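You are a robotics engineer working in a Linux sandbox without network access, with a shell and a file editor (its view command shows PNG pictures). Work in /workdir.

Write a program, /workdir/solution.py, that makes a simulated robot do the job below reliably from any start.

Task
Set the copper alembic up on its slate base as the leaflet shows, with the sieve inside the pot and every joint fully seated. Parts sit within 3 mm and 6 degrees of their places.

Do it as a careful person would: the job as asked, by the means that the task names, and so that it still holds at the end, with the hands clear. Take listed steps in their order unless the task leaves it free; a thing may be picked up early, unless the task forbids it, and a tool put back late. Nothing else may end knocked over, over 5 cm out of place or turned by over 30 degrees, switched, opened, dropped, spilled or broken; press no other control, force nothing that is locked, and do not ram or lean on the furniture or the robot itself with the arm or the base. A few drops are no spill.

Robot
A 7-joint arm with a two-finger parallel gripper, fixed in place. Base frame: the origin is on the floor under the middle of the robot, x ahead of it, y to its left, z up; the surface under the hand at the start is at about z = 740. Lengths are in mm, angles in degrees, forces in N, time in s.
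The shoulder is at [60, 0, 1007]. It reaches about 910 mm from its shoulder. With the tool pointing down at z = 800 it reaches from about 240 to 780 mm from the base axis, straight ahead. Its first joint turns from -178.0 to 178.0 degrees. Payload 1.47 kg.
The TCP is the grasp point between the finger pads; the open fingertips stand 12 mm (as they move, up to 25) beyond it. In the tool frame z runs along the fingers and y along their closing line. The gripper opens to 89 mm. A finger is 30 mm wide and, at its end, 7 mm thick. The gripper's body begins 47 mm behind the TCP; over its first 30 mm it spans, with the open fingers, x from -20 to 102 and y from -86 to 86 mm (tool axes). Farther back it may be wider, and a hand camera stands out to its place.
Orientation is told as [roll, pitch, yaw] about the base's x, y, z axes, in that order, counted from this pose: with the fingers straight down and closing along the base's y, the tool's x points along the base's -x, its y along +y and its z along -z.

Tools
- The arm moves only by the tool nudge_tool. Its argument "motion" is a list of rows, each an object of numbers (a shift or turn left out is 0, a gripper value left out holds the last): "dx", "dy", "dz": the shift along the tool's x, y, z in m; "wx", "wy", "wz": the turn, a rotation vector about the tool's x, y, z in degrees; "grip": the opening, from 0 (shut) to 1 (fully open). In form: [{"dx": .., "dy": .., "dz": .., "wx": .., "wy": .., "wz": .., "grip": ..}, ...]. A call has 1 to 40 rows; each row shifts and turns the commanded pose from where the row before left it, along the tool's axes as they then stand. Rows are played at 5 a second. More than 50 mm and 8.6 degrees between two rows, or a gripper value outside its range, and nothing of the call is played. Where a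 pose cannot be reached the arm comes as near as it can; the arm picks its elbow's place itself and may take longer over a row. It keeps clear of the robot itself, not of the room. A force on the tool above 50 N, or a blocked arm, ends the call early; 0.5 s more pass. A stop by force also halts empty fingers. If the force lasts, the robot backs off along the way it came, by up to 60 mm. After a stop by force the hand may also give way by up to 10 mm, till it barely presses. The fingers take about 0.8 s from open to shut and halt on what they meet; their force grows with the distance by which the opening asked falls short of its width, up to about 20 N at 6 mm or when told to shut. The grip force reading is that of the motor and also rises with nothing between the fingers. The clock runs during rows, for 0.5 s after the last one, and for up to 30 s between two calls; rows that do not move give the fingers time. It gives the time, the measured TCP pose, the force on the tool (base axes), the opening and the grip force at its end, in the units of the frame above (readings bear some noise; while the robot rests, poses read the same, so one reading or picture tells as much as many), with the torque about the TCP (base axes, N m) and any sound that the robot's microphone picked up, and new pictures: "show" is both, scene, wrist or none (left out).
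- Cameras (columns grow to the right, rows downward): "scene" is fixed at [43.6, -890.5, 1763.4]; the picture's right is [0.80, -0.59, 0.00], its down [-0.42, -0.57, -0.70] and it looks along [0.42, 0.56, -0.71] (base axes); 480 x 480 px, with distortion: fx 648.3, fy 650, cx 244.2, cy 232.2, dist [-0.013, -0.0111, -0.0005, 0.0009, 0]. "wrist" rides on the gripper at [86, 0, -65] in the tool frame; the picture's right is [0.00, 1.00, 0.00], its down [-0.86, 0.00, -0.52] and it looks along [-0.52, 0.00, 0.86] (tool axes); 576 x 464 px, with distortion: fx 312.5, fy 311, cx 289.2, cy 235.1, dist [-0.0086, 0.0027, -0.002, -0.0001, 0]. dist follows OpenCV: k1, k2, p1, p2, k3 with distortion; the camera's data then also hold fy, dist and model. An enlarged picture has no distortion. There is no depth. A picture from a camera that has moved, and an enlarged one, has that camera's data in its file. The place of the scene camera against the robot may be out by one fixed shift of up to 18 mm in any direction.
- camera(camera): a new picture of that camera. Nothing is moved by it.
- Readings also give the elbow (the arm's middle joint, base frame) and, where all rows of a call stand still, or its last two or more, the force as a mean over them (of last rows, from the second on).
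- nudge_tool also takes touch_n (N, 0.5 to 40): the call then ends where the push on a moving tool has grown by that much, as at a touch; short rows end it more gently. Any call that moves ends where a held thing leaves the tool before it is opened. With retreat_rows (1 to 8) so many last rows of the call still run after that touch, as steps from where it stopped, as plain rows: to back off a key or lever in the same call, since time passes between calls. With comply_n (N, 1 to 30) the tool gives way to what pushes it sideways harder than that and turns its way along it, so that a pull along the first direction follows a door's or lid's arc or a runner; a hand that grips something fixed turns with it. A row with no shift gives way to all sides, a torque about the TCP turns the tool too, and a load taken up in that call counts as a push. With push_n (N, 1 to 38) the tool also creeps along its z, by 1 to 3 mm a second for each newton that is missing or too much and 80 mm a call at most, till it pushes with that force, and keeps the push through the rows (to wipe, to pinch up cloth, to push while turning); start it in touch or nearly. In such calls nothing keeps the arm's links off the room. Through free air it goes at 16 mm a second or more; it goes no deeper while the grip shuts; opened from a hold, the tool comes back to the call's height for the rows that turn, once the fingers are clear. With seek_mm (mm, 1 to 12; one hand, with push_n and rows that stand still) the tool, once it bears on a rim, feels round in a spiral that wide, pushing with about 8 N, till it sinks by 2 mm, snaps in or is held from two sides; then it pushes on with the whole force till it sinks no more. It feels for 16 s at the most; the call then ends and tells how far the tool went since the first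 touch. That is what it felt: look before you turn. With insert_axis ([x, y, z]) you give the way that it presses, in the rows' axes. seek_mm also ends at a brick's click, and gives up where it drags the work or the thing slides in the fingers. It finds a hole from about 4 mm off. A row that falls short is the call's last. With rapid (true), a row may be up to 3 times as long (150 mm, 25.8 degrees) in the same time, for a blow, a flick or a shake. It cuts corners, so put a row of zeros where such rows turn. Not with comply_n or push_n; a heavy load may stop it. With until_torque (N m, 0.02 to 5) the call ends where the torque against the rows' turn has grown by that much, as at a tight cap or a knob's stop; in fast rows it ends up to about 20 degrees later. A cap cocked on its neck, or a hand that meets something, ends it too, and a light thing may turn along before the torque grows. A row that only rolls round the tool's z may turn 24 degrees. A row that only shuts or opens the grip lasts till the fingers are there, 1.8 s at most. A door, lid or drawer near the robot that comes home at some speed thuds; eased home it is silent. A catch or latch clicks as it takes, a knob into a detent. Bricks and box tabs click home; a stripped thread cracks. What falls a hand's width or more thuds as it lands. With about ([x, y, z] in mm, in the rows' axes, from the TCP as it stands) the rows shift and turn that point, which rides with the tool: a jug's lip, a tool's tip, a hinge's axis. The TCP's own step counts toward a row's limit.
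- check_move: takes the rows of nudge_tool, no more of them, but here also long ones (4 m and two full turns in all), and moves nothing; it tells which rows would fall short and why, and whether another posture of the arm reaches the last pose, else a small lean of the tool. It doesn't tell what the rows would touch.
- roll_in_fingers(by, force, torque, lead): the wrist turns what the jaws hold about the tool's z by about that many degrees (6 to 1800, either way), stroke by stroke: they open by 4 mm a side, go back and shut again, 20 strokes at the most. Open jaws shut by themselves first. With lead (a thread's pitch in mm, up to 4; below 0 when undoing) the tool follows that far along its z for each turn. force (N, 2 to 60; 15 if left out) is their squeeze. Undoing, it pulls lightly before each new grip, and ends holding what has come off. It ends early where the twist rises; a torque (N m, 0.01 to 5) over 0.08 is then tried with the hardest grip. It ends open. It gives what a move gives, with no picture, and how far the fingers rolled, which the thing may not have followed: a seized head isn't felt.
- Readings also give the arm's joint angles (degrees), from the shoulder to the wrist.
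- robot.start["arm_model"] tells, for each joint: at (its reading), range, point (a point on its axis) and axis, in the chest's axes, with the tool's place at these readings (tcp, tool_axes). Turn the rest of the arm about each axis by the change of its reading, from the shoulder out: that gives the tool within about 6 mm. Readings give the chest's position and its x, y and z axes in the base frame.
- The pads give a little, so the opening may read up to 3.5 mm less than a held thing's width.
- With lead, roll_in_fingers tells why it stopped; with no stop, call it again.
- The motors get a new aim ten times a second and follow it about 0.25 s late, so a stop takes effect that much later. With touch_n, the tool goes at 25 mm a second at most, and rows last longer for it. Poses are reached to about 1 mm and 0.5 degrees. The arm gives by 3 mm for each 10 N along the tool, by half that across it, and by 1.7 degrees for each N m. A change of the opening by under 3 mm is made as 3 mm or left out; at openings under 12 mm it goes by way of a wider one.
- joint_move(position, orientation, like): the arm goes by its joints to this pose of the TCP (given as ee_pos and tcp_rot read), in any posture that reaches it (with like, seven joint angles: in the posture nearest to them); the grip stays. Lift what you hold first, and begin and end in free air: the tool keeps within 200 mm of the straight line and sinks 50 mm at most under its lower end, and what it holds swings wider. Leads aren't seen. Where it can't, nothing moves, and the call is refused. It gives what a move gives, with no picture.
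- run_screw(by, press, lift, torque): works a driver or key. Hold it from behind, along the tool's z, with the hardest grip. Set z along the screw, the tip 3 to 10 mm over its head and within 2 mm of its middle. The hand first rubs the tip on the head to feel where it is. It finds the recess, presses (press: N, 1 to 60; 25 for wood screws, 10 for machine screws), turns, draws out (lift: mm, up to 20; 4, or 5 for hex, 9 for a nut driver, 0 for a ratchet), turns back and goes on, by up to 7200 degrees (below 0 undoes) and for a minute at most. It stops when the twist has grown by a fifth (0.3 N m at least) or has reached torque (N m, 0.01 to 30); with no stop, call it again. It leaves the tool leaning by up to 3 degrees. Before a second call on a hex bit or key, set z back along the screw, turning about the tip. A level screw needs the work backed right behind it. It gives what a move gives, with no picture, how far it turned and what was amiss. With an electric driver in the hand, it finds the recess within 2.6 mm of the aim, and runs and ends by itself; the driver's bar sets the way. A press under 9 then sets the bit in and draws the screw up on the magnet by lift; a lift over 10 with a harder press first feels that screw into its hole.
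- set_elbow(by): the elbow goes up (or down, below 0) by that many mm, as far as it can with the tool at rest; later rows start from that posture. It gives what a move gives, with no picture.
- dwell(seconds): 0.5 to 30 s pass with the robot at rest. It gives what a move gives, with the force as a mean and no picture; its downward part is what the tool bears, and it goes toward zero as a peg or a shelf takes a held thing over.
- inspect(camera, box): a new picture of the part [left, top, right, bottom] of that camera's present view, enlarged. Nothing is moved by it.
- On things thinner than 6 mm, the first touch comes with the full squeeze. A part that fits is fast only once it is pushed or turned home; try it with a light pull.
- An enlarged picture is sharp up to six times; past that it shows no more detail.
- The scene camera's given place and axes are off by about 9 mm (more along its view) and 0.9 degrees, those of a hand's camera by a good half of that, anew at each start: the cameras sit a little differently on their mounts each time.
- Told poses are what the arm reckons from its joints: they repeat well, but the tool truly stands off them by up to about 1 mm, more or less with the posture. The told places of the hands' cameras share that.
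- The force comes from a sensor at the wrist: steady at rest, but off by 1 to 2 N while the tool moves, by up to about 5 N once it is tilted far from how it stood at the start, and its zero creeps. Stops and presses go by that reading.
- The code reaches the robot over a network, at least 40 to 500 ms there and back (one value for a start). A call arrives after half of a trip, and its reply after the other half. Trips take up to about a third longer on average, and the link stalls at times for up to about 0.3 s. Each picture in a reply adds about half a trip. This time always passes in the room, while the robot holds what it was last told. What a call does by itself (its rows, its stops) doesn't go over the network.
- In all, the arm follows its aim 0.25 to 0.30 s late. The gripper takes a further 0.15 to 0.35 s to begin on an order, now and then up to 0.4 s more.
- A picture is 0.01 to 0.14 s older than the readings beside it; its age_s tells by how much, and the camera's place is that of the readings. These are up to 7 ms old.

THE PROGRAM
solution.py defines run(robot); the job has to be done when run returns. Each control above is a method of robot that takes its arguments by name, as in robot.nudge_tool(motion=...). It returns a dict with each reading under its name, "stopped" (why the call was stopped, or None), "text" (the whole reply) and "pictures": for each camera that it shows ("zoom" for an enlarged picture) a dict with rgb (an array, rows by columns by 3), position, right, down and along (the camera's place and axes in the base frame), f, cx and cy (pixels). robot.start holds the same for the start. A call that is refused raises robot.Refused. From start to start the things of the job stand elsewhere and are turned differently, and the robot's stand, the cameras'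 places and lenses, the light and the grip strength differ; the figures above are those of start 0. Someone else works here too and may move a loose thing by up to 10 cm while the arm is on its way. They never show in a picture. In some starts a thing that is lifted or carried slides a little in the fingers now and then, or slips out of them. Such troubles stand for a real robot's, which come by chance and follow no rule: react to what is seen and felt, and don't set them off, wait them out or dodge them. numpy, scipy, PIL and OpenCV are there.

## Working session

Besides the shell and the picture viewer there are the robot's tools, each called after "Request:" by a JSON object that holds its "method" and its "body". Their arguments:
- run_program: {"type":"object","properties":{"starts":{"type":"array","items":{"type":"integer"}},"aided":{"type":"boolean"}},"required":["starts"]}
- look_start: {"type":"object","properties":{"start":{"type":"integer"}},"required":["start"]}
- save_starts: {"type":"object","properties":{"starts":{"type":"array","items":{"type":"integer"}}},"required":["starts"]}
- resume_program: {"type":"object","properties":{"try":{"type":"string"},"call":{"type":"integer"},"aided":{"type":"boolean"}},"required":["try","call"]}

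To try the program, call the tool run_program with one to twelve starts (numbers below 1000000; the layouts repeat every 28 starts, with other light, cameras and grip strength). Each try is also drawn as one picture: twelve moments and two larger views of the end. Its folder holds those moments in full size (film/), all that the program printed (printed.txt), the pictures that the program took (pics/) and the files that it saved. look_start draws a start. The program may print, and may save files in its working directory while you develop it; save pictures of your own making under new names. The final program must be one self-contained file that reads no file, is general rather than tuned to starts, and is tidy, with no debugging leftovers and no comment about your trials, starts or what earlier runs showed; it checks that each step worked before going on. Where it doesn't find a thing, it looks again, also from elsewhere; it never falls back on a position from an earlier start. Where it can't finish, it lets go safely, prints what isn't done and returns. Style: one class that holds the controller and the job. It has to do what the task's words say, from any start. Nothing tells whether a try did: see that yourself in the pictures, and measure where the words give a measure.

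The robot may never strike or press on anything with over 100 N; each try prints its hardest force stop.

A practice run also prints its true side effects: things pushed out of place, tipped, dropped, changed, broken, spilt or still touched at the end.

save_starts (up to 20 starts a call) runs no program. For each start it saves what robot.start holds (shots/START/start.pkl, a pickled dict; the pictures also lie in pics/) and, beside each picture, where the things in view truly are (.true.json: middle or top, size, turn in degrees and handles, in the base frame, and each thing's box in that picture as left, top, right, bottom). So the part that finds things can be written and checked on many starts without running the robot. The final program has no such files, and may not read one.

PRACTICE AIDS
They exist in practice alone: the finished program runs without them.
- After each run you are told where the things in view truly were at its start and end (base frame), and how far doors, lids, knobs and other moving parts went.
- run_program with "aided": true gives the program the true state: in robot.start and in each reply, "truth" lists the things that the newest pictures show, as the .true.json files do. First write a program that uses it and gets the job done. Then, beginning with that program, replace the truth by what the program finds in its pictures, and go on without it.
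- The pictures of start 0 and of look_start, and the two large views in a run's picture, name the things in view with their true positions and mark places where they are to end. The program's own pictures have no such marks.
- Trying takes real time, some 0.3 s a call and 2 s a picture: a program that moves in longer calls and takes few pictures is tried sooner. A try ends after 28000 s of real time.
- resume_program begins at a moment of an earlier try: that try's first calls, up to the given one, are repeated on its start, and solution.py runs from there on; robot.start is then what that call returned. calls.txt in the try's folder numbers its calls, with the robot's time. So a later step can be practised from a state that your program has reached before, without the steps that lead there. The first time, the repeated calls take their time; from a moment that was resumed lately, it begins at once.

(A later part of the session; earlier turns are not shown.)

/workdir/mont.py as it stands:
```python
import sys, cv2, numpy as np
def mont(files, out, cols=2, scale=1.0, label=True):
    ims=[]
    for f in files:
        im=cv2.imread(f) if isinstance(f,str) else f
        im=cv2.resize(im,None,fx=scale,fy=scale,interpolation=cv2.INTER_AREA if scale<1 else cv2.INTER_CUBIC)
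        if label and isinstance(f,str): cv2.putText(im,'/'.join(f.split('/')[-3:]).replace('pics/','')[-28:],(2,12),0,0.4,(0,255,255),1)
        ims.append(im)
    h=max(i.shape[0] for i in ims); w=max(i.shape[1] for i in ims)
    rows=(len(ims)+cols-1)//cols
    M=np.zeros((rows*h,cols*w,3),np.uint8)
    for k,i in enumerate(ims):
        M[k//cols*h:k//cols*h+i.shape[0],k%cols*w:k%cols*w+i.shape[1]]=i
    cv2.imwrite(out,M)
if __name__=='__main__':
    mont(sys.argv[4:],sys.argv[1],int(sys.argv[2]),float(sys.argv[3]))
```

```bash
cd /workdir && sed -n 1270,1680p core.py
```

```text
                views = self.look_over(np.array([(70, -50), (70, 40), (-70, 40), (-70, -50)]) + (x, y), 310)
                self.review(views)
                self.search(self.missing(PARTS), views, self.places["slate"], (x - 240, x + 240, y - 240, y + 240))
        if self.missing(PARTS):
            self.survey()

    # ------------------------------------------------------------ planning

    def home(self, name):
        """The poses in which a part is home: on its bearers as seen, with the joints' play used to stay plumb."""
        part = PARTS[name]
        pose = self.places["slate"] @ frame(part.seat)
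        mouths = [mapped(self.places[below], mouth(below, name)) for below in part.on if below in self.done]
        if len(mouths) == 2:
            pose[:3, :3] = spin(bearing(mouths[1] - mouths[0]))[:3, :3]
        if mouths:
            offset = np.mean(mouths, axis=0)[:2] - pose[:2, 3]
            pose[:2, 3] += offset - unit(offset) * min(0.6 * norm(offset), PLAY)
        poses = [pose] if name == "neck" else [pose @ spin(yaw) for yaw in range(0, 360, 15)]
        return Record(poses=poses, on=part.on, below=bearers(name), depth=part.depth, joint=part.joint, exact=True)

    def clear_spot(self, name):
        """A spot on the table with room round it, within easy reach."""
        front = -40 if name == "neck" else -120
        spots = mapped(self.places["slate"], lattice((-360, 240, front, front + 100, 0, 0), 20))
        room = cKDTree(self.obstacles(but=[name])[:, :2]).query(spots[:, :2])[0]
        return spots[np.argmax(np.minimum(room, 130) - 0.2 * np.abs(norm(spots[:, :2], axis=1) - 500))]

    def berths(self, name):
        """The ways in which a part can wait where it is easy to take, the best first; the last is as it lies."""
        def berth(poses, depth=10, joint=10, on=(), exact=False):
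            return Record(poses=poses, on=on, below=on, depth=depth, joint=joint, exact=exact)

        rest = self.places.get("rest")
        present = self.places[name] if name in self.places else self.tool @ self.in_hand
        rolls, compass = [spin(yaw) for yaw in range(0, 360, 15)], [spin(yaw) for yaw in range(0, 360, 90)]
        spot = frame(self.clear_spot(name)) @ spin(bearing(-self.places["slate"][:3, 1]))
        if name == "thermometer" and rest is not None:
            yield berth([rest @ IN_REST[name] @ roll for roll in rolls], 20, on=["rest"])
        if name == "neck" and rest is not None:
            yield berth([rest @ IN_REST[name]], 20, 30, exact=True)
            yield berth([rest @ NECK_HUNG], 20, exact=True)
            if present[2, 1] > 0.7:
                yield berth([rest @ NECK_OVER_EDGE])
        if name == "neck":
            flat = [spot @ set_on_table(name, roll @ NECK_FLAT) for roll in rolls]
            yield berth(sorted(flat, key=lambda pose: self.difficulty(name, pose))[:3])
            yield berth(flat)
        else:
            poses = [pose for pose in attitudes(name) if lean(pose) < 140]
            poses[1:1] = [set_on_table(name, tilt(slant)) for slant in getattr(PARTS[name], "tipped", ())]
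            for pose in poses:
                turns = compass[:1 if lean(pose) < 1 or name == "coil" else 4]
                yield berth([spot @ turn @ pose @ roll for turn in turns for roll in rolls])
        yield berth([spot @ set_on_table(name, roll @ frame(turn=turn_of(present))) for roll in rolls])

    def holds(self, name, pitch, exact):
        """Sets of grips with this pitch that suit how a part stands or lies; if exact, those to fit it by."""
        pose, part, yaws = self.places[name], PARTS[name], np.arange(0, 360, 15)
        if name == "neck" and lean(pose) < 10:
            return [[hold(*part.grips[0], yaw, pitch) for yaw in (0, 180)]]
        if lean(pose) > 160 and name != "neck":
            return [[foot_hold(part, yaw, pitch) for yaw in yaws]]
        if name == "neck":
            line, stretch = neck_line(), slice(30, 71, 8) if exact else slice(14, 87, 8)
            tube = line[stretch], np.gradient(line, axis=0)[stretch], 10
            collars = [(HEAT, 0, 47), (COOL, 0, 5)], [UP, UP], 17
            sets = [neck_holds(pose, pitch, *spots) for spots in (tube, collars)[:2 - exact] if abs(pitch) < 50]
        else:
            if lean(pose) > 20:
                yaws = bearing(pose[2, :3]) + np.array([0, -18, 18, -36, 36, 180, 162, 198, 144, 216])
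            grips = part.grips[:1 if exact or min(lean(pose), abs(pitch)) < 55 else None]
            sets = [[hold(*grip, yaw, pitch) for yaw in yaws] for grip in grips]
        for grip in itertools.chain(*sets):
            shallower = np.clip(0.3 - self.finger_room(pose @ grip.tool, grip.width), 0, min(8, 0.7 * grip.width))
            grip.tool = inv(pose) @ raised(pose @ grip.tool, shallower)
        return sets

    def finger_room(self, tool, width):
        """How much lower the fingertips may go before they are too near the floor."""
        tips = mapped(tool, fingertips(width))
        return (tips[:, 2] - self.floor(tips)).min() - min(4, width / 6)

    def way_out(self, name):
        """The shifts by which a part is lifted: straight up, but first away from any loose thing it would brush."""
        if self.near_seat(name, self.places[name]):
            return [UP * (LIFT + PARTS[name].depth)]
        skin, climb = skin_of(name, self.places[name]), np.linspace(0, LIFT, 10)[:, None] * UP
        loose, everything = cKDTree(self.obstacles(but=[name, *LARGE])), cKDTree(self.obstacles(but=[name]))

        def gap(things, shifts):
            return min(things.query(skin + shifts[:, None], distance_upper_bound=10)[0].min(), 10)

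        def merit(shift):
            path = np.linspace(0.2, 1, 5)[:, None] * shift
            return gap(everything, path) + gap(everything, shift + climb) - 0.2 * norm(shift)

        if gap(loose, climb) > 7 or self.floor(skin).max() > self.table:
            return [UP * LIFT]
        aside = max(np.vstack([circle(far, 2, 16) for far in (8, 16)]), key=merit)
        return [aside, aside + UP * LIFT]

    def plan_taking(self, name, grips, target, shifts):
        """Poses above, at and after the best of the grips, or None."""
        pose = self.places[name]
        beneath = bearers(name) if self.near_seat(name, pose) else []
        options = []
        for grip in grips:
            grasp = pose @ grip.tool
            if lean(grasp) > 118 and self.finger_room(grasp, grip.width) > 0:
                back = 55 + max(skin_of(name, pose)[:, 2].max() - grasp[2, 3], 0)
                poses = [grasp @ frame((0, 0, -back)), grasp] + [frame(shift) @ grasp for shift in shifts]
                cost = 0.3 * (180 - lean(grasp)) + 30 * abs(grasp[2, 1])
                if name == "neck":  # held far from its middle, and worst by a collar, it twists out of the fingers
                    cost += 0.2 * abs(grip.tool[0, 3]) + 8 * (grip.width - 10)
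                if len(target.poses) == 1:
                    poses.append(target.poses[0] @ grip.tool)
                    cost += 25 * (grip.tool[0, 0] > 0) + 20 * (1 - abs(grip.tool[1, 1]))
                options.append((cost, poses, grip))
        if not options:
            return None
        spot = np.mean([poses[1][:3, 3] for _, poses, _ in options], axis=0)
        return self.choose(options, grips[0].width + self.gape, self.obstacles([name], beneath, spot))

    def plan_setting(self, name, target, in_hand, width):
        """Poses above, at and after the target, or None."""
        goals = [seat @ inv(in_hand) for seat in target.poses]
        upmost = max(map(lean, goals))
        options = [(0.3 * (upmost - lean(goal)),
                    [raised(goal, target.depth + HOVER), goal, drawn_off(goal, target.poses[index])], index)
                   for index, goal in enumerate(goals) if self.finger_room(goal, width) > -3 * bool(self.held)]
        spot = np.mean(goals, axis=0)[:3, 3]
        return self.choose(options, width + self.gape, self.obstacles([name], target.below, spot))

    def plan(self, name, target):
        """The way to take a part that also lets it be set on the target, or None."""
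        slant = lean(self.places[name]) * (name != "neck")
        slant = 180 - slant if slant > 160 else slant
        best, shifts = None, self.way_out(name)
        for pitch in sorted(PITCHES, key=lambda pitch: abs(abs(pitch) - slant)):
            extra = 10 * (pitch > 70) + 25 * (abs(pitch) > 110)
            if best and best.cost < extra + 0.3 * abs(abs(pitch) - slant):
                continue
            for grips in self.holds(name, pitch, target.exact):
                taking = self.plan_taking(name, grips, target, shifts)
                setting = taking and self.plan_setting(name, target, inv(taking.tag.tool), taking.tag.width)
                if setting:
                    taking.cost += extra + setting.cost
                    best = taking if best is None or taking.cost < best.cost else best
        return best

    def difficulty(self, name, pose):
        """The cost of taking a part home from this pose."""
        now, self.places = self.places, {**self.places, name: pose}
        plan = pose is not None and self.plan(name, self.home(name))
        self.places = now
        return plan.cost if plan else np.inf

    def hemmed_in(self):
        """The loose parts that will be hard to take when their turn comes, the towers being in the way."""
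        now, names = dict(self.places), []
        for name in itertools.chain(*STEPS):
            if name in self.places and name not in self.done and name != "neck":
                plan = self.plan(name, self.home(name))
                if plan is None or plan.room < TIGHT:
                    names.append((name, plan.room if plan else 0))
            self.places[name] = self.home(name).poses[0]
        self.places = now
        return names

    # ------------------------------------------------------------ handling

    def take(self, name, plan):
        """Grips a part and lifts it. False if it isn't in the hand afterwards."""
        grip = plan.tag
        self.grip(grip.width + self.gape)
        top = middle_of(name, self.places[name]) * (1, 1, 0) + UP * skin_of(name, self.places[name])[:, 2].max()
        if not self.look_closely(name, top, plan.poses[1]) or not self.sharpen(name):
            return False
        grasp = self.places[name] @ grip.tool
        above = grasp @ inv(plan.poses[1]) @ plan.poses[0]
        if not self.travel(above, plan.angles[0]) or not self.is_at(name, self.places[name]):
            return False
        if self.slide(grasp, pace=3, touch_n=5):
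            self.settle(grasp)
            if self.is_at(name, self.places[name]):
                self.grip(0)
                if abs(self.opening - grip.width + 1) < 4:
                    return self.lift(name, grip, self.way_out(name))
                self.grip(grip.width + self.gape)
        self.slide(above, pace=8)
        return False

    def is_at(self, name, pose):
        """Whether a picture shows the part at this pose."""
        middle, view = middle_of(name, pose), self.snap(skin_of(name, pose))
        seen, support = self.fit(name, pose, [view], (2, 2, 1, 1, 1, 1), frame(middle))
        return support > 0.25 and norm(middle_of(name, seen) - middle) < 4

    def lift(self, name, grip, shifts):
        """Notes how the part sits between the pads, which have centred and squared it, and lifts it."""
        pose = inv(self.tool) @ self.places.pop(name)
        pose = frame(turn=np.degrees(np.cross((pose @ grip.tool)[:3, 1], (0, 1, 0)))) @ pose
        pose[1, 3] -= (pose @ grip.tool)[1, 3]
        self.held, self.held_width, self.in_hand, self.seen_in_hand = name, grip.width, pose, pose
        view = self.snap(skin_of(name, self.tool @ pose))
        self.seen_in_hand = self.fit_in_hand(view, (1, 0.5, 1, 0.4, 1, 0.4))[0]
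        for goal in [frame(shift) @ self.aim for shift in shifts]:
            self.slide(goal, pace=6)
        return self.held is not None

    def fit_in_hand(self, view, slack):
        """How the part is seen to sit in the hand; slack is told about the pads, with z as near down as may be."""
        down = np.degrees(np.arctan2(-self.tool[2, 0], -self.tool[2, 2]))
        pads = self.tool @ frame((0, 0, fingertip(self.held_width) - 8), (0, down, 0))
        pose, support = self.fit(self.held, self.tool @ self.seen_in_hand, [view], slack, pads, 2.5 * max(slack[:3]))
        return inv(self.tool) @ pose, support

    def follow_slide(self):
        """Takes into account how far the part has slid in the fingers, if it clearly has; mostly it slides down."""
        name, seen = self.held, self.seen_in_hand
        view = self.snap(skin_of(name, self.tool @ seen), 12)
        best = self.support(name, self.tool @ seen, [view])
        slides = [((0, 0, down, 0, 0, 0), 0.05) for down in (1.5, 4, 9)]
        slides += [((far, 0, far, 0, 1.5 * far, 0), 0.12) for far in (2, 8)]
        slides += [((4, 0.5, 4, 8, 8, 8), 0.12)] * (name == "neck")
        for slack, gain in slides:
            pose, support = self.fit_in_hand(view, slack)
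            shift = middle_of(name, self.tool @ pose) - middle_of(name, self.tool @ self.seen_in_hand)
            merit = support - 0.05 * norm(shift[:2]) * (name != "neck")
            if merit > best + gain:
                seen, best = pose, merit
        self.in_hand, self.seen_in_hand = seen @ inv(self.seen_in_hand) @ self.in_hand, seen

    def lower(self, goal, beyond):
        """Lowers the tool by touch till it sinks no more or is so far beyond the goal; gives how far above it is."""
        force = 5
        while force < 12 and self.held:
            height = self.tool[2, 3]
            untouched = self.slide(raised(self.aim, goal[2, 3] - beyond - self.aim[2, 3]), pace=1.2, touch_n=force)
            if untouched or self.tool[2, 3] < goal[2, 3] + 1:
                break
            force += 4 * (height - self.tool[2, 3] < 0.7)
        return self.tool[2, 3] - goal[2, 3]

    def sight_bearers(self, name, target, tool):
        """Measures what a part is to be set on, part in hand. False if that isn't where it was."""
        for below in target.on:
            spot = mapped(self.places[below], mouth(below, name))
            if self.look_closely(below, spot, tool) and self.held and not self.sharpen(below, spot, 2):
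                return False
        return self.held is not None

    def insert(self, seat, target, angles):
        """Lowers the part in the hand onto the seat. True if it is felt to be home, else it is drawn out again."""
        if not self.travel(raised(seat @ inv(self.in_hand), target.depth + HOVER), angles) or not self.held:
            return False
        self.follow_slide()
        goal = seat @ inv(self.in_hand)
        if self.slide(raised(goal, target.depth + 5), pace=3, touch_n=5):
            self.settle(raised(goal, target.depth + 5))
            if -5 < self.lower(goal, 6 if target.on else 3) < target.joint / 2 and self.held:
                return True
        self.slide(raised(self.aim, goal[2, 3] + target.depth + HOVER + 5 - self.aim[2, 3]), pace=4)
        return False

    def put(self, name, where):
        """Sets the part in the hand on its seat and lets go once it is felt to be home."""
        for offset in ((0, 0), (0, 0), (1.7, 0), (-1.7, 0), (0, 1.7), (0, -1.7)):
            if not self.held:
                break
            self.follow_slide()
            target = where()
            plan = self.plan_setting(name, target, self.in_hand, self.held_width)
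            if plan is None or not (any(offset) or self.sight_bearers(name, target, plan.poses[1])):
                break
            seat = frame((*offset, 0)) @ where().poses[plan.tag]
            if self.insert(seat, target, plan.angles[0]):
                return self.let_go(name, seat)
        return False

    def let_go(self, name, seat):
        """Opens the fingers, draws the hand off and sees that the part stays on its seat."""
        self.places[name], self.held = seat, None
        self.grip(self.held_width + self.gape)
        self.slide(drawn_off(self.aim, seat), pace=8)
        self.grip(FULL_OPENING)
        if self.sharpen(name, slack=2) and norm((self.places[name] - seat)[:3, 3]) < 3:
            return True
        self.places[name] = seat
        return lean(seat) < 20 and self.is_home(name)

    def set_down(self):
        """Gets rid of the part in the hand: on a berth, or else by touch on a clear spot of the table."""
        name = self.held
        for target in self.berths(name):
            self.put(name, lambda: target)
        if self.held:
            spot = frame(self.clear_spot(name) + 120 * UP)
            relative = frame(-middle_of(name, self.tool @ self.in_hand)) @ self.tool
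            self.go_to_best([(0.1 * abs(yaw), spot @ spin(yaw) @ relative) for yaw in range(-180, 180, 30)])
            self.slide(raised(self.aim, self.table - self.aim[2, 3]), pace=4, touch_n=4)
            self.last_seen[name], self.held = self.tool[:3, 3], None
            self.grip(self.held_width + GAPE)

    def set_aside(self, name, room=0):
        """Moves a part to where it is easy to take, if there is more room for that than given."""
        for target in self.berths(name):
            plan = self.plan(name, target)
            if plan and plan.room > room + 3 * (room > 0):
                moved = self.take(name, plan) and self.put(name, lambda: target)
                if not moved or name == "neck":  # the neck sinks into another pose when it is let go
                    self.recover(name)
                return True
        return False

    def make_room(self, name):
        """Moves a loose part that stands close to this one out of the way."""
        def distance(other):
            return norm(middle_of(other, self.places[other]) - middle_of(name, self.places[name]))

        others = [other for other in self.places if other in PARTS and other not in (name, "neck", *self.done)]
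        return any(self.set_aside(other) for other in sorted(others, key=distance) if distance(other) < 130)

    def recover(self, name):
        """After a mishap with a part: frees the hand and finds out anew how things stand."""
        if self.held:
            self.set_down()
        self.withdraw()
        if name in self.places:
            self.forget(name)
        self.check_towers()
        self.look_again()

    # ------------------------------------------------------------ the steps

    def due(self):
        """The parts that the first unfinished step of the leaflet still lacks."""
        lacking = [[name for name in step if name not in self.done] for step in STEPS]
        return next(filter(None, lacking), [])

    def way_of(self, name):
        """A spot on a loose part's way to the slate."""
        return 0.7 * middle_of(name, self.places[name]) + 0.3 * self.places["slate"][:3, 3]

    def install(self, name, elsewhere):
        """Does the next thing that brings a part nearer to being home; if told so, it first moves it elsewhere."""
        if name not in self.places or self.review(self.look_down(self.way_of(name), 430)):
            self.look_again()
        if name not in self.places:
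            return
        plan = self.plan(name, self.home(name))
        room = plan.room if plan and not elsewhere else 0
        if room < TIGHT and not (plan and name == "neck") and self.set_aside(name, room):
            return
        if plan is None:
            if not self.make_room(name):
                self.recover(name)
        elif self.take(name, plan) and self.put(name, lambda: self.home(name)):
            self.done.append(name)
        else:
            self.recover(name)

    def prepare(self):
        """Finds everything. False if there is no slate."""
        if not self.find_slate():
            return False
        self.survey()
        return True

    def assemble(self):
        """Goes through the steps; before each part it moves what would be hemmed in later."""
        tries, moves = collections.Counter(), collections.Counter()
        while self.due() and min(tries[name] for name in self.due()) < TRIES:
            self.unrest, self.gape = 0.0, GAPE
            for name, room in self.hemmed_in():
                if name in self.places and moves[name] < 3:
                    moves[name] += self.set_aside(name, room)
            name = min((name for name in self.due() if tries[name] < TRIES), default=None,
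                       key=lambda name: self.difficulty(name, self.places.get(name)))
            if name:
                self.unrest = 8.0 * max(tries[name] - 1, 0)
                self.gape = NARROW_GAPE if tries[name] % 3 == 2 else GAPE
                tries[name] += 1
                self.install(name, elsewhere=tries[name] == TRIES // 2)
            if not self.due():
                self.check_towers()

    def build(self):
        try:
            if self.prepare():
                self.assemble()
        except self.robot.Refused as refusal:
            print(f"The robot refused a move: {refusal}")
            self.aim = self.tool
            if self.held:
                self.set_down()
            self.withdraw()
        missing = [name for name in PARTS if name not in self.done]
        print("Not set up: " + ", ".join(missing) if missing else "The alembic is set up.")


def run(robot):
    AlembicBuilder(robot).build()
```

```bash
cd /workdir && cat dev_tail.py
```

```text
# ======================= development wrapper
import pickle, traceback, time, re, base64, zlib
NAMES={'spirit burner':'burner','glass receiver':'receiver','black stove':'stove','brass stand':'stand','copper pot':'pot','plant sieve':'sieve','copper column':'column','onion dome':'dome','cooling bucket':'bucket','cooling coil':'coil','swan neck':'neck','dial thermometer':'thermometer','slate alembic base':'slate','alembic leaflet':'leaflet','coffee bean jar':'jar'}
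DBG=open('dbg.txt','w')
def say(*a): print(*a,file=DBG,flush=True)
def r1(v): return np.round(np.array(v,float),1).tolist()
class Spy:
    def __init__(s,robot): s.r=robot; s.start=robot.start; s.Refused=robot.Refused; s.truth={}; s.n=0; s.t=0; s.fresh={}; s.mine=None; s.eat(robot.start)
    def eat(s,r):
        s.t=r.get('time',s.t); s.q=r.get('joint angles',getattr(s,'q',None))
        if r.get('truth'):
            s.fresh={NAMES.get(t['name'],t['name']):t for t in r['truth']}
            for n,t in s.fresh.items():
                if n in MODELS and n in s.truth and n!=s.mine and norm(np.subtract(t['centre'],s.truth[n]['centre']))>3: say('   NOTE moved',n,'call',s.n,s.truth[n]['centre'],'->',t['centre'],'tilt',t.get('tilt'))
            s.truth.update(s.fresh)
    def __getattr__(s,k):
        def f(**kw):
            was=s.q
            try: r=getattr(s.r,k)(**kw)
            except s.Refused as x: say('   NOTE refused',k,s.n,str(x)[:300],'now',r1(s.q),'like',r1(kw.get('like',0))); raise
            s.n+=1; s.eat(r)
            if k=='joint_move': say('   joint_move',s.n,'like',r1(kw['like']),'got',r['joint angles'],'from',was,'z',round(kw['position'][2]))
            if k=='nudge_tool' and re.search('short|near as|reach|could not',r['text']): say('   short',s.n,r['text'][:260].replace('\n',' / '),r['joint angles'])
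            if r.get('stopped') and 'as much as was asked' not in r['stopped']: say('   STOP',s.n,k,r['stopped'],'F',r.get('force'),'w',r.get('grip_width'))
            if 'sound' in r.get('text','').lower() : say('   SOUND',s.n,[l for l in r['text'].split('\n') if 'sound' in l.lower()])
            return r
        return f
class Dev(AlembicBuilder):
    def __init__(s,robot):
        s.log=[]; s.stack=[]; spy=Spy(robot)
        if STATE:
            S=pickle.loads(zlib.decompress(base64.b64decode(STATE)))
            S=min(S,key=lambda S:abs(S['time']-robot.start['time'])); spy.start=S['start']; spy.n=S['call']
        super().__init__(spy)
        if STATE:
            s.note(robot.start); s.aim=s.tool
            for k in ('skew','places','done','table','table_colour','clutter'): setattr(s,k,S[k])
            s.surveys=1; s.prepare=lambda: True
    def tr(s,n,pose):
        t=s.robot.fresh.get(n)
        if not t or n not in PARTS: return ''
        return f"err {r1(mapped(pose,(0,0,PARTS[n].height/2))-t['centre'])} tilt {lean(pose):.1f}/{t['tilt']}"
    def snap(s,*a,**k):
        v=super().snap(*a,**k); v.index=len(s.log)
        s.log.append(dict(tool=s.tool,opening=s.opening,held=s.held,in_hand=s.in_hand,places=dict(s.places),skew=s.skew,stack=list(s.stack),truth=s.robot.fresh,call=s.robot.n,done=list(s.done),told=v.told,focal=v.focal,centre=v.centre))
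        return v
    def fit(s,name,pose,views,*a,**k):
        p,u=super().fit(name,pose,views,*a,**k)
        if s.stack and s.stack[-1][0] in ('sharpen','is_at') or s.stack and s.stack[-1][0]=='review' and u<0.25:
            m=MODELS[name].middle
            d=mapped(p,m)-mapped(pose,m)
            say('  '*len(s.stack),'fit',name,[v.index for v in views],f'u{u:.2f} d',r1(d@s.tool[:3,:3] if s.held==name else d),r1(turn_of(p@inv(pose))),s.tr(name,p))
        return p,u
    def examine(s,name,pose,views):
        p,u=super().examine(name,pose,views); m=MODELS[name].middle
        if s.stack[-1][0]=='is_home': say('  '*len(s.stack),'home',name,[v.index for v in views],f'u{u:.2f} d',r1(mapped(p,m)-mapped(pose,m)),s.tr(name,p))
        return p,u
def search(s,names,*a,**k):
    before=set(s.places); AlembicBuilder.search(s,names,*a,**k)
    for n in s.places:
        if n in before: continue
        t=s.robot.truth.get(n); p=s.places[n]
        e=norm((mapped(p,(0,0,MODELS[n].height/2))-t['centre'])[:2]) if t and (n in PARTS or n=='jar') else 0
        say('  '*len(s.stack),'found',n,f'e{e:.0f} lean{lean(p):.0f}/{t and t.get("tilt")} at {r1(middle_of(n,p))}','NOTE wrong' if e>5 else '')
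Dev.search=search
def traced(name):
    base=getattr(AlembicBuilder,name)
    def f(s,*a,**k):
        tag=a[0] if a and isinstance(a[0],str) else ''
        quiet=name in QUIET
        if not quiet: say('  '*len(s.stack)+f'> {name} {tag} call {s.robot.n} t {s.robot.t:.0f}')
        s.stack.append((name,tag)); old=s.in_hand
        if name=='lift': s.robot.mine=tag
        if name in('take','recover'): s.robot.mine=s.held
        try: r=base(s,*a,**k)
        finally: s.stack.pop()
        if name=='plan': x=r and f'w{r.tag.width} lean{180-lean(r.poses[1]):.0f} set{180-lean(r.tag.tool):.0f} r{r.room:.0f} c{r.cost:.0f} q{np.round(r.angles[1]).tolist()}'
        elif name=='slide':
            if 'touch_n' in k and not r: say('  '*len(s.stack)+f'  touch: {r} off goal {r1((s.tool-a[0])[:3,3])} F {r1(s.force)} call {s.robot.n}')
            return r
        elif name=='lower':
            say('  '*len(s.stack)+f'  gap {r:.1f} drift {r1((s.tool-a[0])[:2,3])} call {s.robot.n}'); return r
        elif name=='review':
            if r: say('  '*len(s.stack)+f'  NOTE review gone {r} view {len(s.log)-1}')
            return r
        elif name=='settle_doubt':
            b=a[0]; say('  '*len(s.stack)+f'  doubt {b.name} -> m{b.merit:.2f} c{b.colour:.2f} lean{lean(b.pose):.0f} '+s.tr(b.name,b.pose)); return r
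        elif name=='lift':
            t=s.log[-1]['truth'].get(tag); s.t0=t and mapped(inv(s.log[-1]['tool']),t['centre'])
            say('  '*len(s.stack)+f'  grip bias {r1((s.seen_in_hand-s.in_hand)[:3,3])} {r1(turn_of(s.seen_in_hand@inv(s.in_hand)))} w{s.opening} {r}'); return r
        elif name=='follow_slide':
            t=s.robot.fresh.get(s.held); c=(0,0,PARTS[s.held].height/2)
            say('  '*len(s.stack)+f'  slid {r1(mapped(s.in_hand,c)-mapped(old,c))} {r1(turn_of(s.in_hand@inv(old)))} view {len(s.log)-1} true {r1(mapped(inv(s.tool),t["centre"])-s.t0) if t and s.t0 is not None else [0]} '+s.tr(s.held,s.tool@s.in_hand)); return r
        elif name=='recover': return r
        else: x=r if isinstance(r,(bool,np.bool_,list,type(None),str)) else ''
        if name=='plan' and s.stack[-1:] and s.stack[-1][0] not in('install','set_aside'): return r
        if not quiet or not r or name=='plan': say('  '*len(s.stack)+f'< {name} {tag} {x} w{s.opening}')
        if name=='calibrate': say('   skew',r1(s.skew[:3,3]),np.round(turn_of(s.skew),2),'slate',r1(s.places['slate'][:3,3]),bearing(s.places['slate'][:3,0]).round(2))
        return r
    setattr(Dev,name,f)
QUIET=('is_home','insert','sight_bearers','sharpen','lift','is_at','review','look_closely','lower','let_go','follow_slide','travel','plan','slide','swing','difficulty','change_posture')
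for n in ('find_slate','calibrate','survey','look_again','hemmed_in','take','put','set_aside','install','recover','set_down','make_room','check_towers','settle_doubt')+QUIET:
    if hasattr(AlembicBuilder,n): traced(n)
DROPS={1:{'neck':0,'thermometer':0,'sieve':50},2:{'burner':50,'receiver':50,'dome':45,'neck':0},3:{'neck':0,'thermometer':0,'coil':0},4:{n:0 for n in PARTS},5:{n:0 for n in PARTS}}.get(CHEAT,{})
plain_lift=Dev.lift
LAY=[CHEAT==6]
def lift(d,name,grip,rise):
    ok=plain_lift(d,name,grip,rise)
    if ok and name=='neck' and LAY[0]:
        LAY[0]=False; rng=np.random.default_rng(int(abs(d.tool[0,3])*100)); side=1 if rng.random()<0.7 else -1
        spot=frame(d.clear_spot('neck')+rng.normal(0,15,3)*(1,1,0))
        for roll in (55,45,35):
            if d.go_to_best([(30*rng.random(),raised(spot@set_on_table('neck',spin(k)@tilt(0,roll*side)@tilt(-17)),5)@inv(d.in_hand)) for k in range(0,360,15)],wanted=15): break
        if d.held:
            d.grip(60); d.held=None; d.last_seen[name]=d.tool[:3,3]; d.slide(d.aim@frame((0,0,-80)),pace=8); say('DROP',name,'side',side,'roll',roll,'view',len(d.log))
        return False
    if ok and name in DROPS and lean(d.tool)>150:
        tip=DROPS.pop(name); rng=np.random.default_rng(int(abs(d.tool[0,3])*100))
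        if CHEAT==4 and rng.random()>(0.6 if name=='neck' else 0.33): return ok
        if CHEAT==5 and rng.random()>{'neck':0.7,'thermometer':0.8,'coil':0.3}.get(name,0.2): return ok
        side=rng.uniform(0,50); to=unit((d.places['slate'][:3,3]-d.tool[:3,3])*(1,1,0))
        if name=='neck': side=rng.uniform(25,70); to=unit(0.5*to+rng.normal(0,0.6,3)*(1,1,0))
        goal=frame(to*side*(not tip)+UP*rng.uniform(10,90 if CHEAT==4 else 50))@d.aim
        if tip:
            opts=[(0,goal@tilt(s*tip)) for s in (1,-1)]
            d.go_to_best(opts)
        else: d.slide(goal)
        if d.held:
            d.robot.nudge_tool(motion=[{'grip':min((d.held_width+8)/FULL_OPENING,1)}]); d.grip(0)
            d.held=None; d.last_seen[name]=d.tool[:3,3]; say('DROP',name,'side',round(side),'z',round(d.tool[2,3]),'view',len(d.log))
        return False
    return ok
Dev.lift=lift
def run(robot):
    d=Dev(robot); t=time.process_time()
    try:
        d.build()
    except Exception: say(traceback.format_exc()); print('CRASH',traceback.format_exc()[-300:])
    say('end calls',d.robot.n,'t',d.robot.t,'cpu',time.process_time()-t)
    pickle.dump(dict(log=d.log,start=dict(d.robot.start),table_colour=d.table_colour,clutter=d.clutter,skew=d.skew,places=d.places),open('log.pkl','wb'))
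```

```bash
cd /workdir && cat t68.py; cat rl.py; ls runs | sed 's/_start.*//' | uniq -c
```

```text
"""replays the first search"""
import sys,time
from rl import *
for d in sys.argv[1:]:
    r=Run('runs/'+d); V=[r.view(i) for i,l in enumerate(r.L[:26]) if l['stack'] and l['stack'][-1][0]=='survey']; b=r.b; b.held=None
    b.table_colour=commonest_colour(V[:4]); b.places={'slate':r.end['slate']}; T={}
    for v in V: T.update(v.l['truth'])
    doubts=[]
    def sd(best,trials,c): doubts.append(f'{best.name}:{best.merit:.2f}/l{lean(best.pose):.0f}'); best.doubtful=False
    b.settle_doubt=sd; t=time.time()
    b.search(['rest','leaflet'],V[:4],b.places['slate']); b.search(b.missing(MODELS),V,b.places['slate'])
    bad=[]
    for n in PARTS:
        if n not in b.places: bad.append(n+' missing')
        elif n in T:
            e=norm(mapped(b.places[n],(0,0,PARTS[n].height/2))-T[n]['centre'])
            if e>4.5 or abs(lean(b.places[n])-T[n]['tilt'])>10: bad.append(f'{n} e{e:.0f} l{lean(b.places[n]):.0f}')
    print(d[4:],'doubts',doubts,'bad',bad,f'{time.time()-t:.0f}s',flush=True)
import glob,pickle,cv2,numpy as np
import core
from core import *
from offl import Fake,NAMES,pose_of,NECK_IN_REST
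from mont import mont
class Run:
    def __init__(s,d):
        s.d=d; D=pickle.load(open(d+'/log.pkl','rb')); s.L=D['log']; s.b=AlembicBuilder(Fake(D['start'])); s.b.skew=D['skew']; s.end=D['places']
        s.files=sorted(glob.glob(d+'/pics/*_zoom.png'),key=lambda f:int(f.split('/')[-1].split('_')[0])); s.b.table=s.end['slate'][2,3]
        if len(s.files)==len(s.L)+1: s.files=s.files[1:]
        if len(s.files)!=len(s.L): print('count mismatch',d,len(s.files),len(s.L))
    def view(s,i):
        l=s.L[i]; b=s.b; rgb=cv2.imread(s.files[i])[...,::-1].copy(); T=l['told']
        pic=dict(rgb=rgb,position=T[:3,3],right=T[:3,0],down=T[:3,1],along=T[:3,2],f=l['focal'],cx=l['centre'][0],cy=l['centre'][1])
        class R:
            def inspect(q,**k): return {'pictures':{'zoom':pic}}
        b.robot=R(); b.tool=l['tool']; b.opening=l['opening']; b.held=l['held']; b.in_hand=l['in_hand']; b.places=dict(l['places'])
        v=b.snap(); v.rgb=rgb; v.index=i; v.l=l; v.run=s; return v
    def survey(s): return [s.view(i) for i,l in enumerate(s.L[:24]) if l['stack'] and l['stack'][0][0]=='survey']
    def use(s,v): s.b.places=dict(v.l['places']); return s.b
def sightings(r,name,extra=True):
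    """(view index, pose, kind)"""
    out=[]
    for i,l in enumerate(r.L):
        top=l['stack'][-1] if l['stack'] else ('','')
        t=l['truth'].get(name)
        if top==('sharpen',name): p=l['places'][name]; kind='look'
        elif top[0]=='still_held' and l['held']==name: p=l['tool']@l['in_hand']; kind='hand'
        elif top[0]=='extra' and extra and t and name in l['places']: p=l['places'][name]; kind='extra'
        else: continue
        if t and name in PARTS:
            d=np.array(t['centre'])-mapped(p,(0,0,PARTS[name].height/2))
            if norm(d)>12 and kind!='extra': continue
            if abs(d[2])>2.5 and kind!='hand': p=frame(d)@p
        out.append((i,p,kind))
    return out
def crop(b,v,name,p,size=420,dots=True,pts=None):
    cam=v.told@b.skew; w=pixels(v,mapped(inv(cam),mapped(p,MODELS[name].skin if pts is None else pts)))
    H,W=v.rgb.shape[:2]; lo=np.clip(w.min(0)-8,0,[W,H]); hi=np.clip(w.max(0)+8,0,[W,H]); k=size/max((hi-lo).max(),40); o=(lo+hi)/2-size/2/k
    im=cv2.warpAffine(v.rgb[...,::-1],np.array([[k,0,-o[0]*k],[0,k,-o[1]*k]]),(size,size),flags=cv2.INTER_CUBIC)
    if im.mean()<110 or name=='stove': im=(255*(im/255.)**0.7).astype(np.uint8)
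    if dots:
        _,e,_,_=b.edges_in(name,p,v)
        for x in e: cv2.circle(im,tuple(np.round((x-o)*k*8).astype(int)),7,(0,255,0),-1,cv2.LINE_AA,3)
    cv2.putText(im,f'{v.run.d[-7:]} {v.index}',(2,12),0,0.4,(255,0,0)); return im
def refit(r,name,i,p,kind):
    v=r.view(i); b=r.use(v); t=1.5*(name=='neck' or lean(p)>20)
    p2,u=b.fit(name,p,[v],(1.5,1.5,0.7,0.3,0.3,t),about=frame(mapped(p,MODELS[name].middle)),reach=3)
    return v,p2,u
if __name__=='__main__':
    import sys
    name=sys.argv[1]; ims=[]
    for a in sys.argv[2:]:
        d,idx=a.split(':'); r=Run('runs/'+d); S=sightings(r,name)
        if not idx: print(d,[(i,k) for i,p,k in S]); continue
        for i,p,k in S:
            if str(i) in idx.split(','):
                v,p2,u=refit(r,name,i,p,k); ims.append(crop(r.b,v,name,p2))
    if ims: mont(ims,'tmp/m.png',3)
      1 002
      1 004
      1 005
      1 006
      3 007
      1 008
      1 009
      3 010
      1 011
     10 012
      2 013
      6 014
      8 015
      6 016
      6 017
      1 018
      1 019
      1 020
      1 021
      1 022
      1 023
     12 024
     12 025
     12 026
     12 027
     12 028
      1 029
      1 030
     12 031
```

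```bash
cd /workdir && grep -h "joint_move" runs/031_*/dbg.txt | cut -c1-200 | awk 'NR<=60'; diff <(sed -n 1,2000p tmp/core_v11.py) core.py | head -220
```

```text
   joint_move 1 like [16.4, -20.7, -0.0, 104.7, 0.0, 95.9, 1.3] got [17.3, -20.5, -0.7, 104.6, -0.1, 96.1, 1.5]
   joint_move 6 like [-18.6, -3.1, -0.1, 132.6, 2.1, 24.5, -3.8] got [-14.8, -3.2, -4.0, 132.4, 2.0, 24.8, -3.8]
   joint_move 19 like [-21.8, 3.8, 0.0, 162.8, -6.5, -36.6, 1.9] got [-30.2, 3.8, 8.6, 162.7, -5.8, -36.4, 0.8]
   joint_move 35 like [36.8, 11.4, -1.7, 90.5, -26.0, 72.8, 81.8] got [37.4, 11.4, -2.4, 90.5, -25.7, 72.7, 81.7]
   joint_move 42 like [-7.0, 27.5, -3.5, 68.5, -23.5, 75.9, 74.1] got [-7.1, 27.4, -3.4, 68.5, -23.5, 75.9, 73.9]
   joint_move 58 like [6.0, -30.5, 1.6, 157.8, -5.5, 27.0, 11.8] got [5.5, -30.5, 2.2, 157.7, -5.5, 27.0, 12.0]
   joint_move 265 like [-42.2, -2.1, -0.0, 107.5, 1.3, 48.6, -2.9] got [-25.8, -2.2, -16.0, 107.4, 0.3, 48.8, -2.1]
   joint_move 271 like [-48.3, 30.4, 0.0, 91.3, 0.0, 58.3, -3.3] got [-47.2, 30.4, -1.3, 91.3, 0.9, 58.4, -3.9]
   joint_move 308 like [-15.3, 4.3, -0.0, 136.3, -0.0, 39.3, 44.7] got [-20.3, 4.3, 5.0, 136.4, -0.2, 39.2, 44.9]
   joint_move 384 like [9.1, 15.5, -0.0, 118.5, -0.0, 46.0, 39.1] got [9.2, 15.5, 0.0, 118.2, -0.1, 46.3, 39.4]
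   joint_move 471 like [78.3, 60.2, -44.9, 146.0, 35.2, -43.7, -70.1] got [81.7, 63.1, -53.6, 105.2, -8.2, 62.7, 7.5]
   STOP 471 joint_move the force on the tool passed its limit at 51 N (the readings are from after the stop); the commanded pose is now the measured one F [-1.0, -1.5, 0.6] w 10.0
   joint_move 1 like [16.3, -24.2, 0.0, 123.3, -0.0, 80.9, 1.3] got [16.0, -24.3, 0.3, 123.3, 0.1, 80.7, 1.5]
   joint_move 15 like [36.7, 22.4, -0.0, 98.2, -0.0, 59.4, -105.2] got [36.3, 22.3, 0.5, 98.2, -0.4, 59.4, -104.9]
   joint_move 19 like [40.9, 3.3, 0.1, 163.4, 11.6, -36.9, -3.5] got [40.5, 3.3, 0.6, 163.3, 11.9, -36.9, -3.5]
   joint_move 53 like [38.7, -27.5, -0.4, 155.7, 1.3, 25.9, -2.7] got [39.3, -27.3, -1.0, 155.4, 1.3, 26.1, -2.8]
   joint_move 60 like [79.0, -7.9, -0.1, 138.5, 1.1, 23.4, -2.0] got [73.0, -7.9, 5.9, 138.5, 2.9, 23.2, -3.2]
   joint_move 70 like [41.0, 14.5, -0.1, 111.2, -0.8, 28.3, 1.4] got [39.9, 14.5, 1.1, 111.3, -1.5, 28.2, 1.7]
   joint_move 80 like [56.1, -3.3, -0.1, 110.9, 2.4, 46.5, -5.3] got [54.8, -3.4, 1.1, 111.1, 2.6, 46.2, -5.5]
   joint_move 121 like [9.1, 12.2, -0.0, 116.2, -0.0, 51.6, -96.0] got [8.6, 12.3, 0.5, 116.0, -0.2, 52.0, -95.5]
   joint_move 189 like [48.6, -0.7, -0.0, 101.8, 25.9, 71.9, -78.1] got [28.3, -0.7, 20.1, 101.8, 26.4, 72.0, -78.2]
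   joint_move 237 like [12.0, 28.2, 0.0, 94.2, 0.0, 57.6, 117.0] got [12.0, 28.1, 0.2, 94.2, -0.2, 57.7, 117.2]
   joint_move 267 like [69.5, 15.5, -1.4, 77.0, -20.3, 103.4, 126.2] got [69.0, 15.7, -0.6, 76.7, -20.6, 103.6, 126.6]
   joint_move 294 like [47.7, 21.6, -0.6, 92.2, -5.1, 67.2, -78.8] got [46.3, 21.7, 1.1, 91.9, -5.9, 67.5, -78.3]
   joint_move 298 like [22.9, 22.4, 0.6, 79.7, 4.9, 78.2, 86.0] got [23.3, 22.4, 0.1, 79.6, 5.2, 78.3, 85.9]
   joint_move 302 like [34.9, 24.7, -0.6, 76.3, -4.8, 79.8, -81.2] got [35.1, 24.7, -0.9, 76.3, -4.6, 79.9, -81.4]
   joint_move 321 like [60.8, 14.0, -0.4, 103.8, -5.4, 63.3, -76.8] got [56.4, 14.0, 4.5, 103.9, -7.0, 63.3, -75.5]
   joint_move 325 like [48.0, 41.7, 1.0, 64.6, 4.6, 73.8, 87.8] got [48.1, 42.0, 0.9, 64.1, 4.5, 74.3, 88.0]
   joint_move 329 like [58.8, 45.6, -1.0, 58.0, -4.4, 77.2, -80.4] got [58.3, 45.6, -0.2, 58.0, -4.7, 77.2, -80.1]
   joint_move 407 like [-1.7, 17.4, 2.4, 79.4, 25.3, 79.3, -83.4] got [-2.0, 17.4, 2.7, 79.3, 25.2, 79.4, -83.4]
   joint_move 481 like [39.0, -32.4, -0.1, 136.0, 0.5, 50.4, -1.4] got [38.8, -32.3, -0.1, 136.1, 1.0, 50.2, -1.9]
   joint_move 487 like [48.6, -6.8, -0.0, 145.8, 0.0, 41.0, 48.5] got [41.6, -6.9, 7.1, 145.8, 1.6, 40.9, 47.5]
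   joint_move 580 like [35.3, 18.9, 0.5, 72.8, 4.9, 88.5, 87.7] got [35.3, 18.9, 0.6, 72.8, 4.6, 88.5, 88.1]
   joint_move 584 like [47.7, 22.0, -0.5, 68.2, -4.8, 90.6, -80.7] got [46.3, 22.1, 1.6, 68.0, -5.6, 90.9, -80.1]
   joint_move 588 like [23.0, 22.4, 0.6, 79.1, 4.9, 78.8, 86.1] got [23.4, 22.6, 0.2, 78.6, 4.8, 79.3, 86.2]
   joint_move 592 like [35.0, 24.7, -0.6, 75.7, -4.8, 80.4, -81.2] got [33.8, 24.7, 1.0, 75.7, -5.3, 80.4, -81.0]
   joint_move 605 like [61.3, 16.8, 2.9, 102.2, 29.1, 57.9, -91.1] got [56.7, 17.1, 8.1, 102.0, 27.1, 57.7, -89.8]
   joint_move 609 like [55.1, 18.8, 0.6, 101.2, 5.6, 60.1, 86.7] got [54.3, 19.0, 1.6, 101.0, 5.3, 60.1, 87.1]
   joint_move 613 like [67.3, 21.6, -0.7, 97.0, -5.3, 62.4, -77.0] got [65.0, 21.7, 2.0, 96.9, -6.1, 62.6, -76.4]
   joint_move 625 like [69.9, 18.7, -2.9, 118.6, -23.7, 49.3, 118.4] got [69.5, 19.0, -2.3, 118.0, -23.6, 49.9, 118.5]
   joint_move 656 like [47.7, 22.0, -0.5, 68.2, -4.8, 90.6, -80.7] got [46.8, 22.0, 0.7, 68.2, -5.1, 90.5, -80.5]
   joint_move 660 like [23.0, 22.4, 0.6, 79.1, 4.9, 78.8, 86.1] got [23.1, 22.4, 0.4, 79.1, 4.9, 78.8, 86.1]
   joint_move 664 like [35.0, 24.7, -0.6, 75.7, -4.8, 80.4, -81.2] got [33.9, 24.7, 0.8, 75.6, -5.1, 80.5, -80.8]
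   joint_move 680 like [8.1, 39.9, 0.9, 63.4, 4.6, 77.1, 85.2] got [8.6, 40.1, 0.2, 63.0, 4.8, 77.3, 85.2]
   joint_move 684 like [19.1, 42.0, -0.9, 59.9, -4.5, 78.6, -83.2] got [18.2, 42.2, 0.6, 59.5, -5.3, 79.1, -82.7]
   joint_move 693 like [-32.1, 30.9, 45.0, 123.9, -3.1, -8.5, -128.6] got [-31.3, 30.6, 47.3, 123.6, 14.3, -8.4, -144.2]
   joint_move 697 like [-32.4, 31.7, 32.3, 133.6, -33.9, -21.5, -105.8] got [-32.4, 31.6, 32.0, 133.3, -36.0, -21.2, -104.0]
   joint_move 710 like [-4.4, 39.2, 9.2, 89.4, 55.4, 71.4, -48.9] got [-5.1, 39.3, 10.3, 89.2, 54.5, 71.1, -48.6]
   joint_move 722 like [16.3, 30.0, 0.7, 75.8, 4.8, 74.5, 85.4] got [16.7, 30.1, 0.4, 75.5, 4.7, 74.8, 85.4]
   joint_move 726 like [27.8, 32.1, -0.8, 72.5, -4.7, 76.0, -81.9] got [27.6, 32.2, -0.4, 72.2, -5.1, 76.4, -81.7]
   joint_move 733 like [35.3, 18.9, 0.5, 72.8, 4.9, 88.5, 87.7] got [35.5, 18.9, 0.1, 72.6, 5.0, 88.7, 87.6]
   joint_move 737 like [47.7, 22.0, -0.5, 68.2, -4.8, 90.6, -80.7] got [46.9, 22.0, 0.6, 68.1, -4.9, 90.7, -80.6]
   joint_move 741 like [23.0, 22.4, 0.6, 79.1, 4.9, 78.8, 86.1] got [23.2, 22.5, 0.5, 78.9, 4.8, 78.9, 86.2]
   joint_move 745 like [35.0, 24.7, -0.6, 75.7, -4.8, 80.4, -81.2] got [34.0, 24.6, 0.6, 75.6, -5.3, 80.5, -80.7]
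   joint_move 762 like [16.4, 30.4, 0.8, 75.6, 4.8, 74.4, 85.4] got [16.9, 30.5, 0.0, 75.4, 5.2, 74.6, 85.5]
   joint_move 766 like [27.9, 32.4, -0.8, 72.3, -4.7, 75.9, -81.9] got [27.9, 32.5, -0.9, 72.2, -4.4, 76.1, -81.8]
   joint_move 851 like [48.0, 28.8, -0.7, 47.5, -4.8, 104.5, -81.8] got [45.8, 28.9, 3.6, 47.1, -7.0, 104.8, -80.7]
   joint_move 855 like [28.9, 22.0, 0.5, 65.1, 4.8, 93.1, 87.6] got [28.7, 22.0, 0.9, 65.1, 4.5, 93.1, 87.8]
   joint_move 859 like [41.3, 25.2, -0.6, 60.3, -4.7, 95.3, -81.7] got [40.2, 25.4, 0.9, 60.0, -5.1, 95.6, -81.4]
   joint_move 1 like [16.4, -24.2, -0.0, 123.2, 0.1, 80.9, 1.4] got [16.5, -24.2, -0.1, 123.2, 0.1, 80.9, 1.1]
24a25
> SWING_HEIGHT = 350.0  # how far over the table the tool is when the arm changes its posture much
155c156,158
<         path = (points - body.origin)[:, None] + ray[:, None] * np.arange(0.5, 120, 0.9)[:, None]
---
>         ahead = ((body.origin + UP * body.corner[:, 1].mean() - points) * ray).sum(1, keepdims=True)
>         start = points - body.origin + ray * np.maximum(ahead - 60, 0)
>         path = start[:, None] + ray[:, None] * np.arange(0.5, 120, 0.9)[:, None]
695a699,714
>     def overhead(self, angles, level):
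>         """The posture near the given one that has the tool raised to the level, drawn in if need be; or None."""
>         tool = self.forward([angles])[0][0]
>         if tool[2, 3] > level - 1:
>             return angles
>         inward = unit((self.pivots[0] - tool[:3, 3]) * [1, 1, 0])
>         lifted = [raised(frame(inward * pull) @ tool, level - tool[2, 3]) for pull in (0, 30, 60, 100, 150, -50)]
>         found, reached = self.postures(lifted, angles)
>         return found[reached][0] if reached.any() else None
> 
>     def room_along(self, corners):
>         """The least room on the way from posture to posture."""
>         path = np.vstack([np.linspace(a, b, int(np.abs(b - a)[:6].max() / 2.5 + abs(b - a)[6] / 15) + 2)
>                           for a, b in zip(corners, corners[1:])])
>         return self.clearances(path, self.opening, self.obstacles(), self.held is not None).min()
> 
697,698c716
<         """Postures from here to the target: straight if there is room, else over the things."""
<         cloud, laden = self.obstacles(), self.held is not None
---
>         """Postures from here to the target, straight if there is room, else over the things; and that room."""
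700,701c718,719
<         needed = min(30, 0.8 * self.clearances(ends, self.opening, cloud, laden).min())
<         best = (-np.inf, ends)
---
>         needed = min(30, 0.8 * min(self.room_along([end, end]) for end in ends))
>         lowest, best = self.forward(ends)[0][:, 2, 3].min(), (ends, -np.inf)
703,719c721,724
<             corners = [ends[0]]
<             tools = self.forward(ends)[0]
<             level = tools[:, 2, 3].min() + rise
<             for tool, angles in zip(tools, ends):
<                 if tool[2, 3] < level - 1:
<                     inward = unit((self.pivots[0] - tool[:3, 3]) * [1, 1, 0])
<                     lifted = [raised(frame(inward * pull) @ tool, level - tool[2, 3])
<                               for pull in (0, 30, 60, 100, 150, -50)]
<                     found, reached = self.postures(lifted, angles)
<                     corners += list(found[reached][:1])
<             corners = np.array(corners + [ends[1]])
<             path = np.vstack([np.linspace(a, b, int(np.abs(b - a)[:6].max() / 2.5 + abs(b - a)[6] / 15) + 2)
<                               for a, b in zip(corners, corners[1:])])
<             room = self.clearances(path, self.opening, cloud, laden).min()
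<             if room > best[0]:
<                 best = room, corners
<             if room >= needed:
---
>             tops = [self.overhead(end, lowest + rise) for end in ends]
>             corners = [ends[0], *(top for top, end in zip(tops, ends) if top is not None and any(top != end)), ends[1]]
>             best = max(best, (corners, self.room_along(corners)), key=lambda way: way[1])
>             if best[1] >= needed:
722a728,735
>     def follow(self, first, last):
>         """Takes the tool the way that it goes if the joints go straight from the first posture to the last."""
>         probe = self.forward(np.linspace(first, last, 21))[0]
>         steps = inv(probe[:-1]) @ probe[1:]
>         count = int(max(norm(steps[:, :3, 3], axis=1).max() / 1.4, norm(turn_of(steps), axis=1).max() / 0.26)) + 3
>         shares = np.cumsum(np.minimum(np.minimum(np.arange(count), np.arange(count)[::-1]) + 1, 3))
>         return self.play(self.forward(first + (shares / shares[-1])[:, None] * (last - first))[0], lag=12)
> 
725c738
<         room, corners = self.route(target)
---
>         corners, room = self.route(target)
728,740c741,756
<         for a, b in zip(corners, corners[1:]):
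<             probe = self.forward(np.linspace(a, b, 21))[0]
<             steps = inv(probe[:-1]) @ probe[1:]
<             count = int(max(norm(steps[:, :3, 3], axis=1).max() / 1.4, norm(turn_of(steps), axis=1).max() / 0.26)) + 3
<             shares = np.r_[0, np.cumsum(np.minimum(np.minimum(np.arange(count), np.arange(count)[::-1]) + 1, 3))]
<             shares = shares[1:] / shares[-1]
<             poses = self.forward(a + shares[:, None] * (b - a))[0]
<             if not self.play(poses, lag=12) and (self.stopped or not self.swing(poses[-1], b)):
<                 return False
<         if np.abs(self.angles - target).max() > 15 and not self.swing(goal, target):
<             if self.stopped or self.clearances([self.angles], self.opening, self.obstacles())[0] < min(room, 10):
<                 return False
<         return self.slide(goal)
---
>         arrived = all(self.follow(a, b) for a, b in zip(corners, corners[1:]))
>         if not self.stopped and (not arrived or np.abs(self.angles - target).max() > 15):
>             usable = arrived and self.room_along([self.angles] * 2) >= min(room, 10)
>             arrived = self.change_posture(goal, target, min(room, 10)) or usable
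>         return arrived and not self.stopped and self.slide(goal)
> 
>     def change_posture(self, goal, target, room):
>         """Goes to the goal by the joints. A great change throws the hand about, so it is made high up."""
>         if np.abs(self.angles - target)[[1, 3, 4, 5]].max() < 45 and self.room_along([self.angles, target]) > room / 2:
>             return self.swing(goal, target)
>         top = self.overhead(target, self.table + SWING_HEIGHT)
>         if top is None or self.room_along([top, target]) < room / 2:
>             return False
>         self.slide(raised(self.aim, max(self.table + SWING_HEIGHT - self.aim[2, 3], 0)))
>         high = not self.stopped and self.tool[2, 3] > self.table + 0.8 * SWING_HEIGHT
>         return high and self.swing(self.forward([top])[0][0], top) and self.follow(top, target)
743c759
<         """Goes to the goal by the joints."""
---
>         """A move by the joints into the posture nearest to the target."""
752a769,776
>     def withdraw(self):
>         """Raises the hand by touch till it has room, and opens it."""
>         for _ in range(3):
>             self.slide(raised(self.aim, np.clip(self.table + SWING_HEIGHT - self.aim[2, 3], 0, 80)), pace=6, touch_n=8)
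>             if self.room_along([self.angles] * 2) > 15:
>                 break
>         self.grip(FULL_OPENING)
> 
829,830c853,855
<         for other, place in [*self.places.items(), *([view.load] if view.load else [])]:
<             if other not in (name, "leaflet") and norm(place[:3, 3] - pose[:3, 3]) < 200:
---
>         near = [(other, place) for other, place in self.places.items() if norm((place - pose)[:3, 3]) < 200]
>         for other, place in near + [view.load] * bool(view.load):
>             if other not in (name, "leaflet"):
1090a1116,1117
>         if not views:
>             return
1178a1206,1207
>         if not views:
>             return
1215c1244
<         """Whether two close looks show a part upright on its seat."""
---
>         """Whether two close looks show a part upright on its seat; None if the arm can't get to look."""
1217c1246,1249
<         pose, support = self.examine(name, seat, self.look_from_sides(skin_of(name, seat)))
---
>         views = self.look_from_sides(skin_of(name, seat))
>         if not views:
>             return None
>         pose, support = self.examine(name, seat, views)
1224c1256
<                 if self.is_home(name):
---
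>                 if self.is_home(name) in (True, None):
1350c1382,1384
<                 cost = 0.3 * (180 - lean(grasp)) + 30 * abs(grasp[2, 1]) + 0.2 * abs(grip.tool[0, 3]) * (name == "neck")
---
>                 cost = 0.3 * (180 - lean(grasp)) + 30 * abs(grasp[2, 1])
>                 if name == "neck":  # held far from its middle, and worst by a collar, it twists out of the fingers
>                     cost += 0.2 * abs(grip.tool[0, 3]) + 8 * (grip.width - 10)
1366c1400
<                    for index, goal in enumerate(goals) if self.finger_room(goal, width) > 0]
---
>                    for index, goal in enumerate(goals) if self.finger_room(goal, width) > -3 * bool(self.held)]
1564,1565c1598
<         self.slide(raised(self.aim, np.clip(self.table + 330 - self.aim[2, 3], 0, 80)), pace=6, touch_n=8)
<         self.grip(FULL_OPENING)
---
>         self.withdraw()
1630a1664
>             self.aim = self.tool
1633c1667
<             self.slide(raised(self.tool, 80), pace=6, touch_n=8)
---
>             self.withdraw()
```

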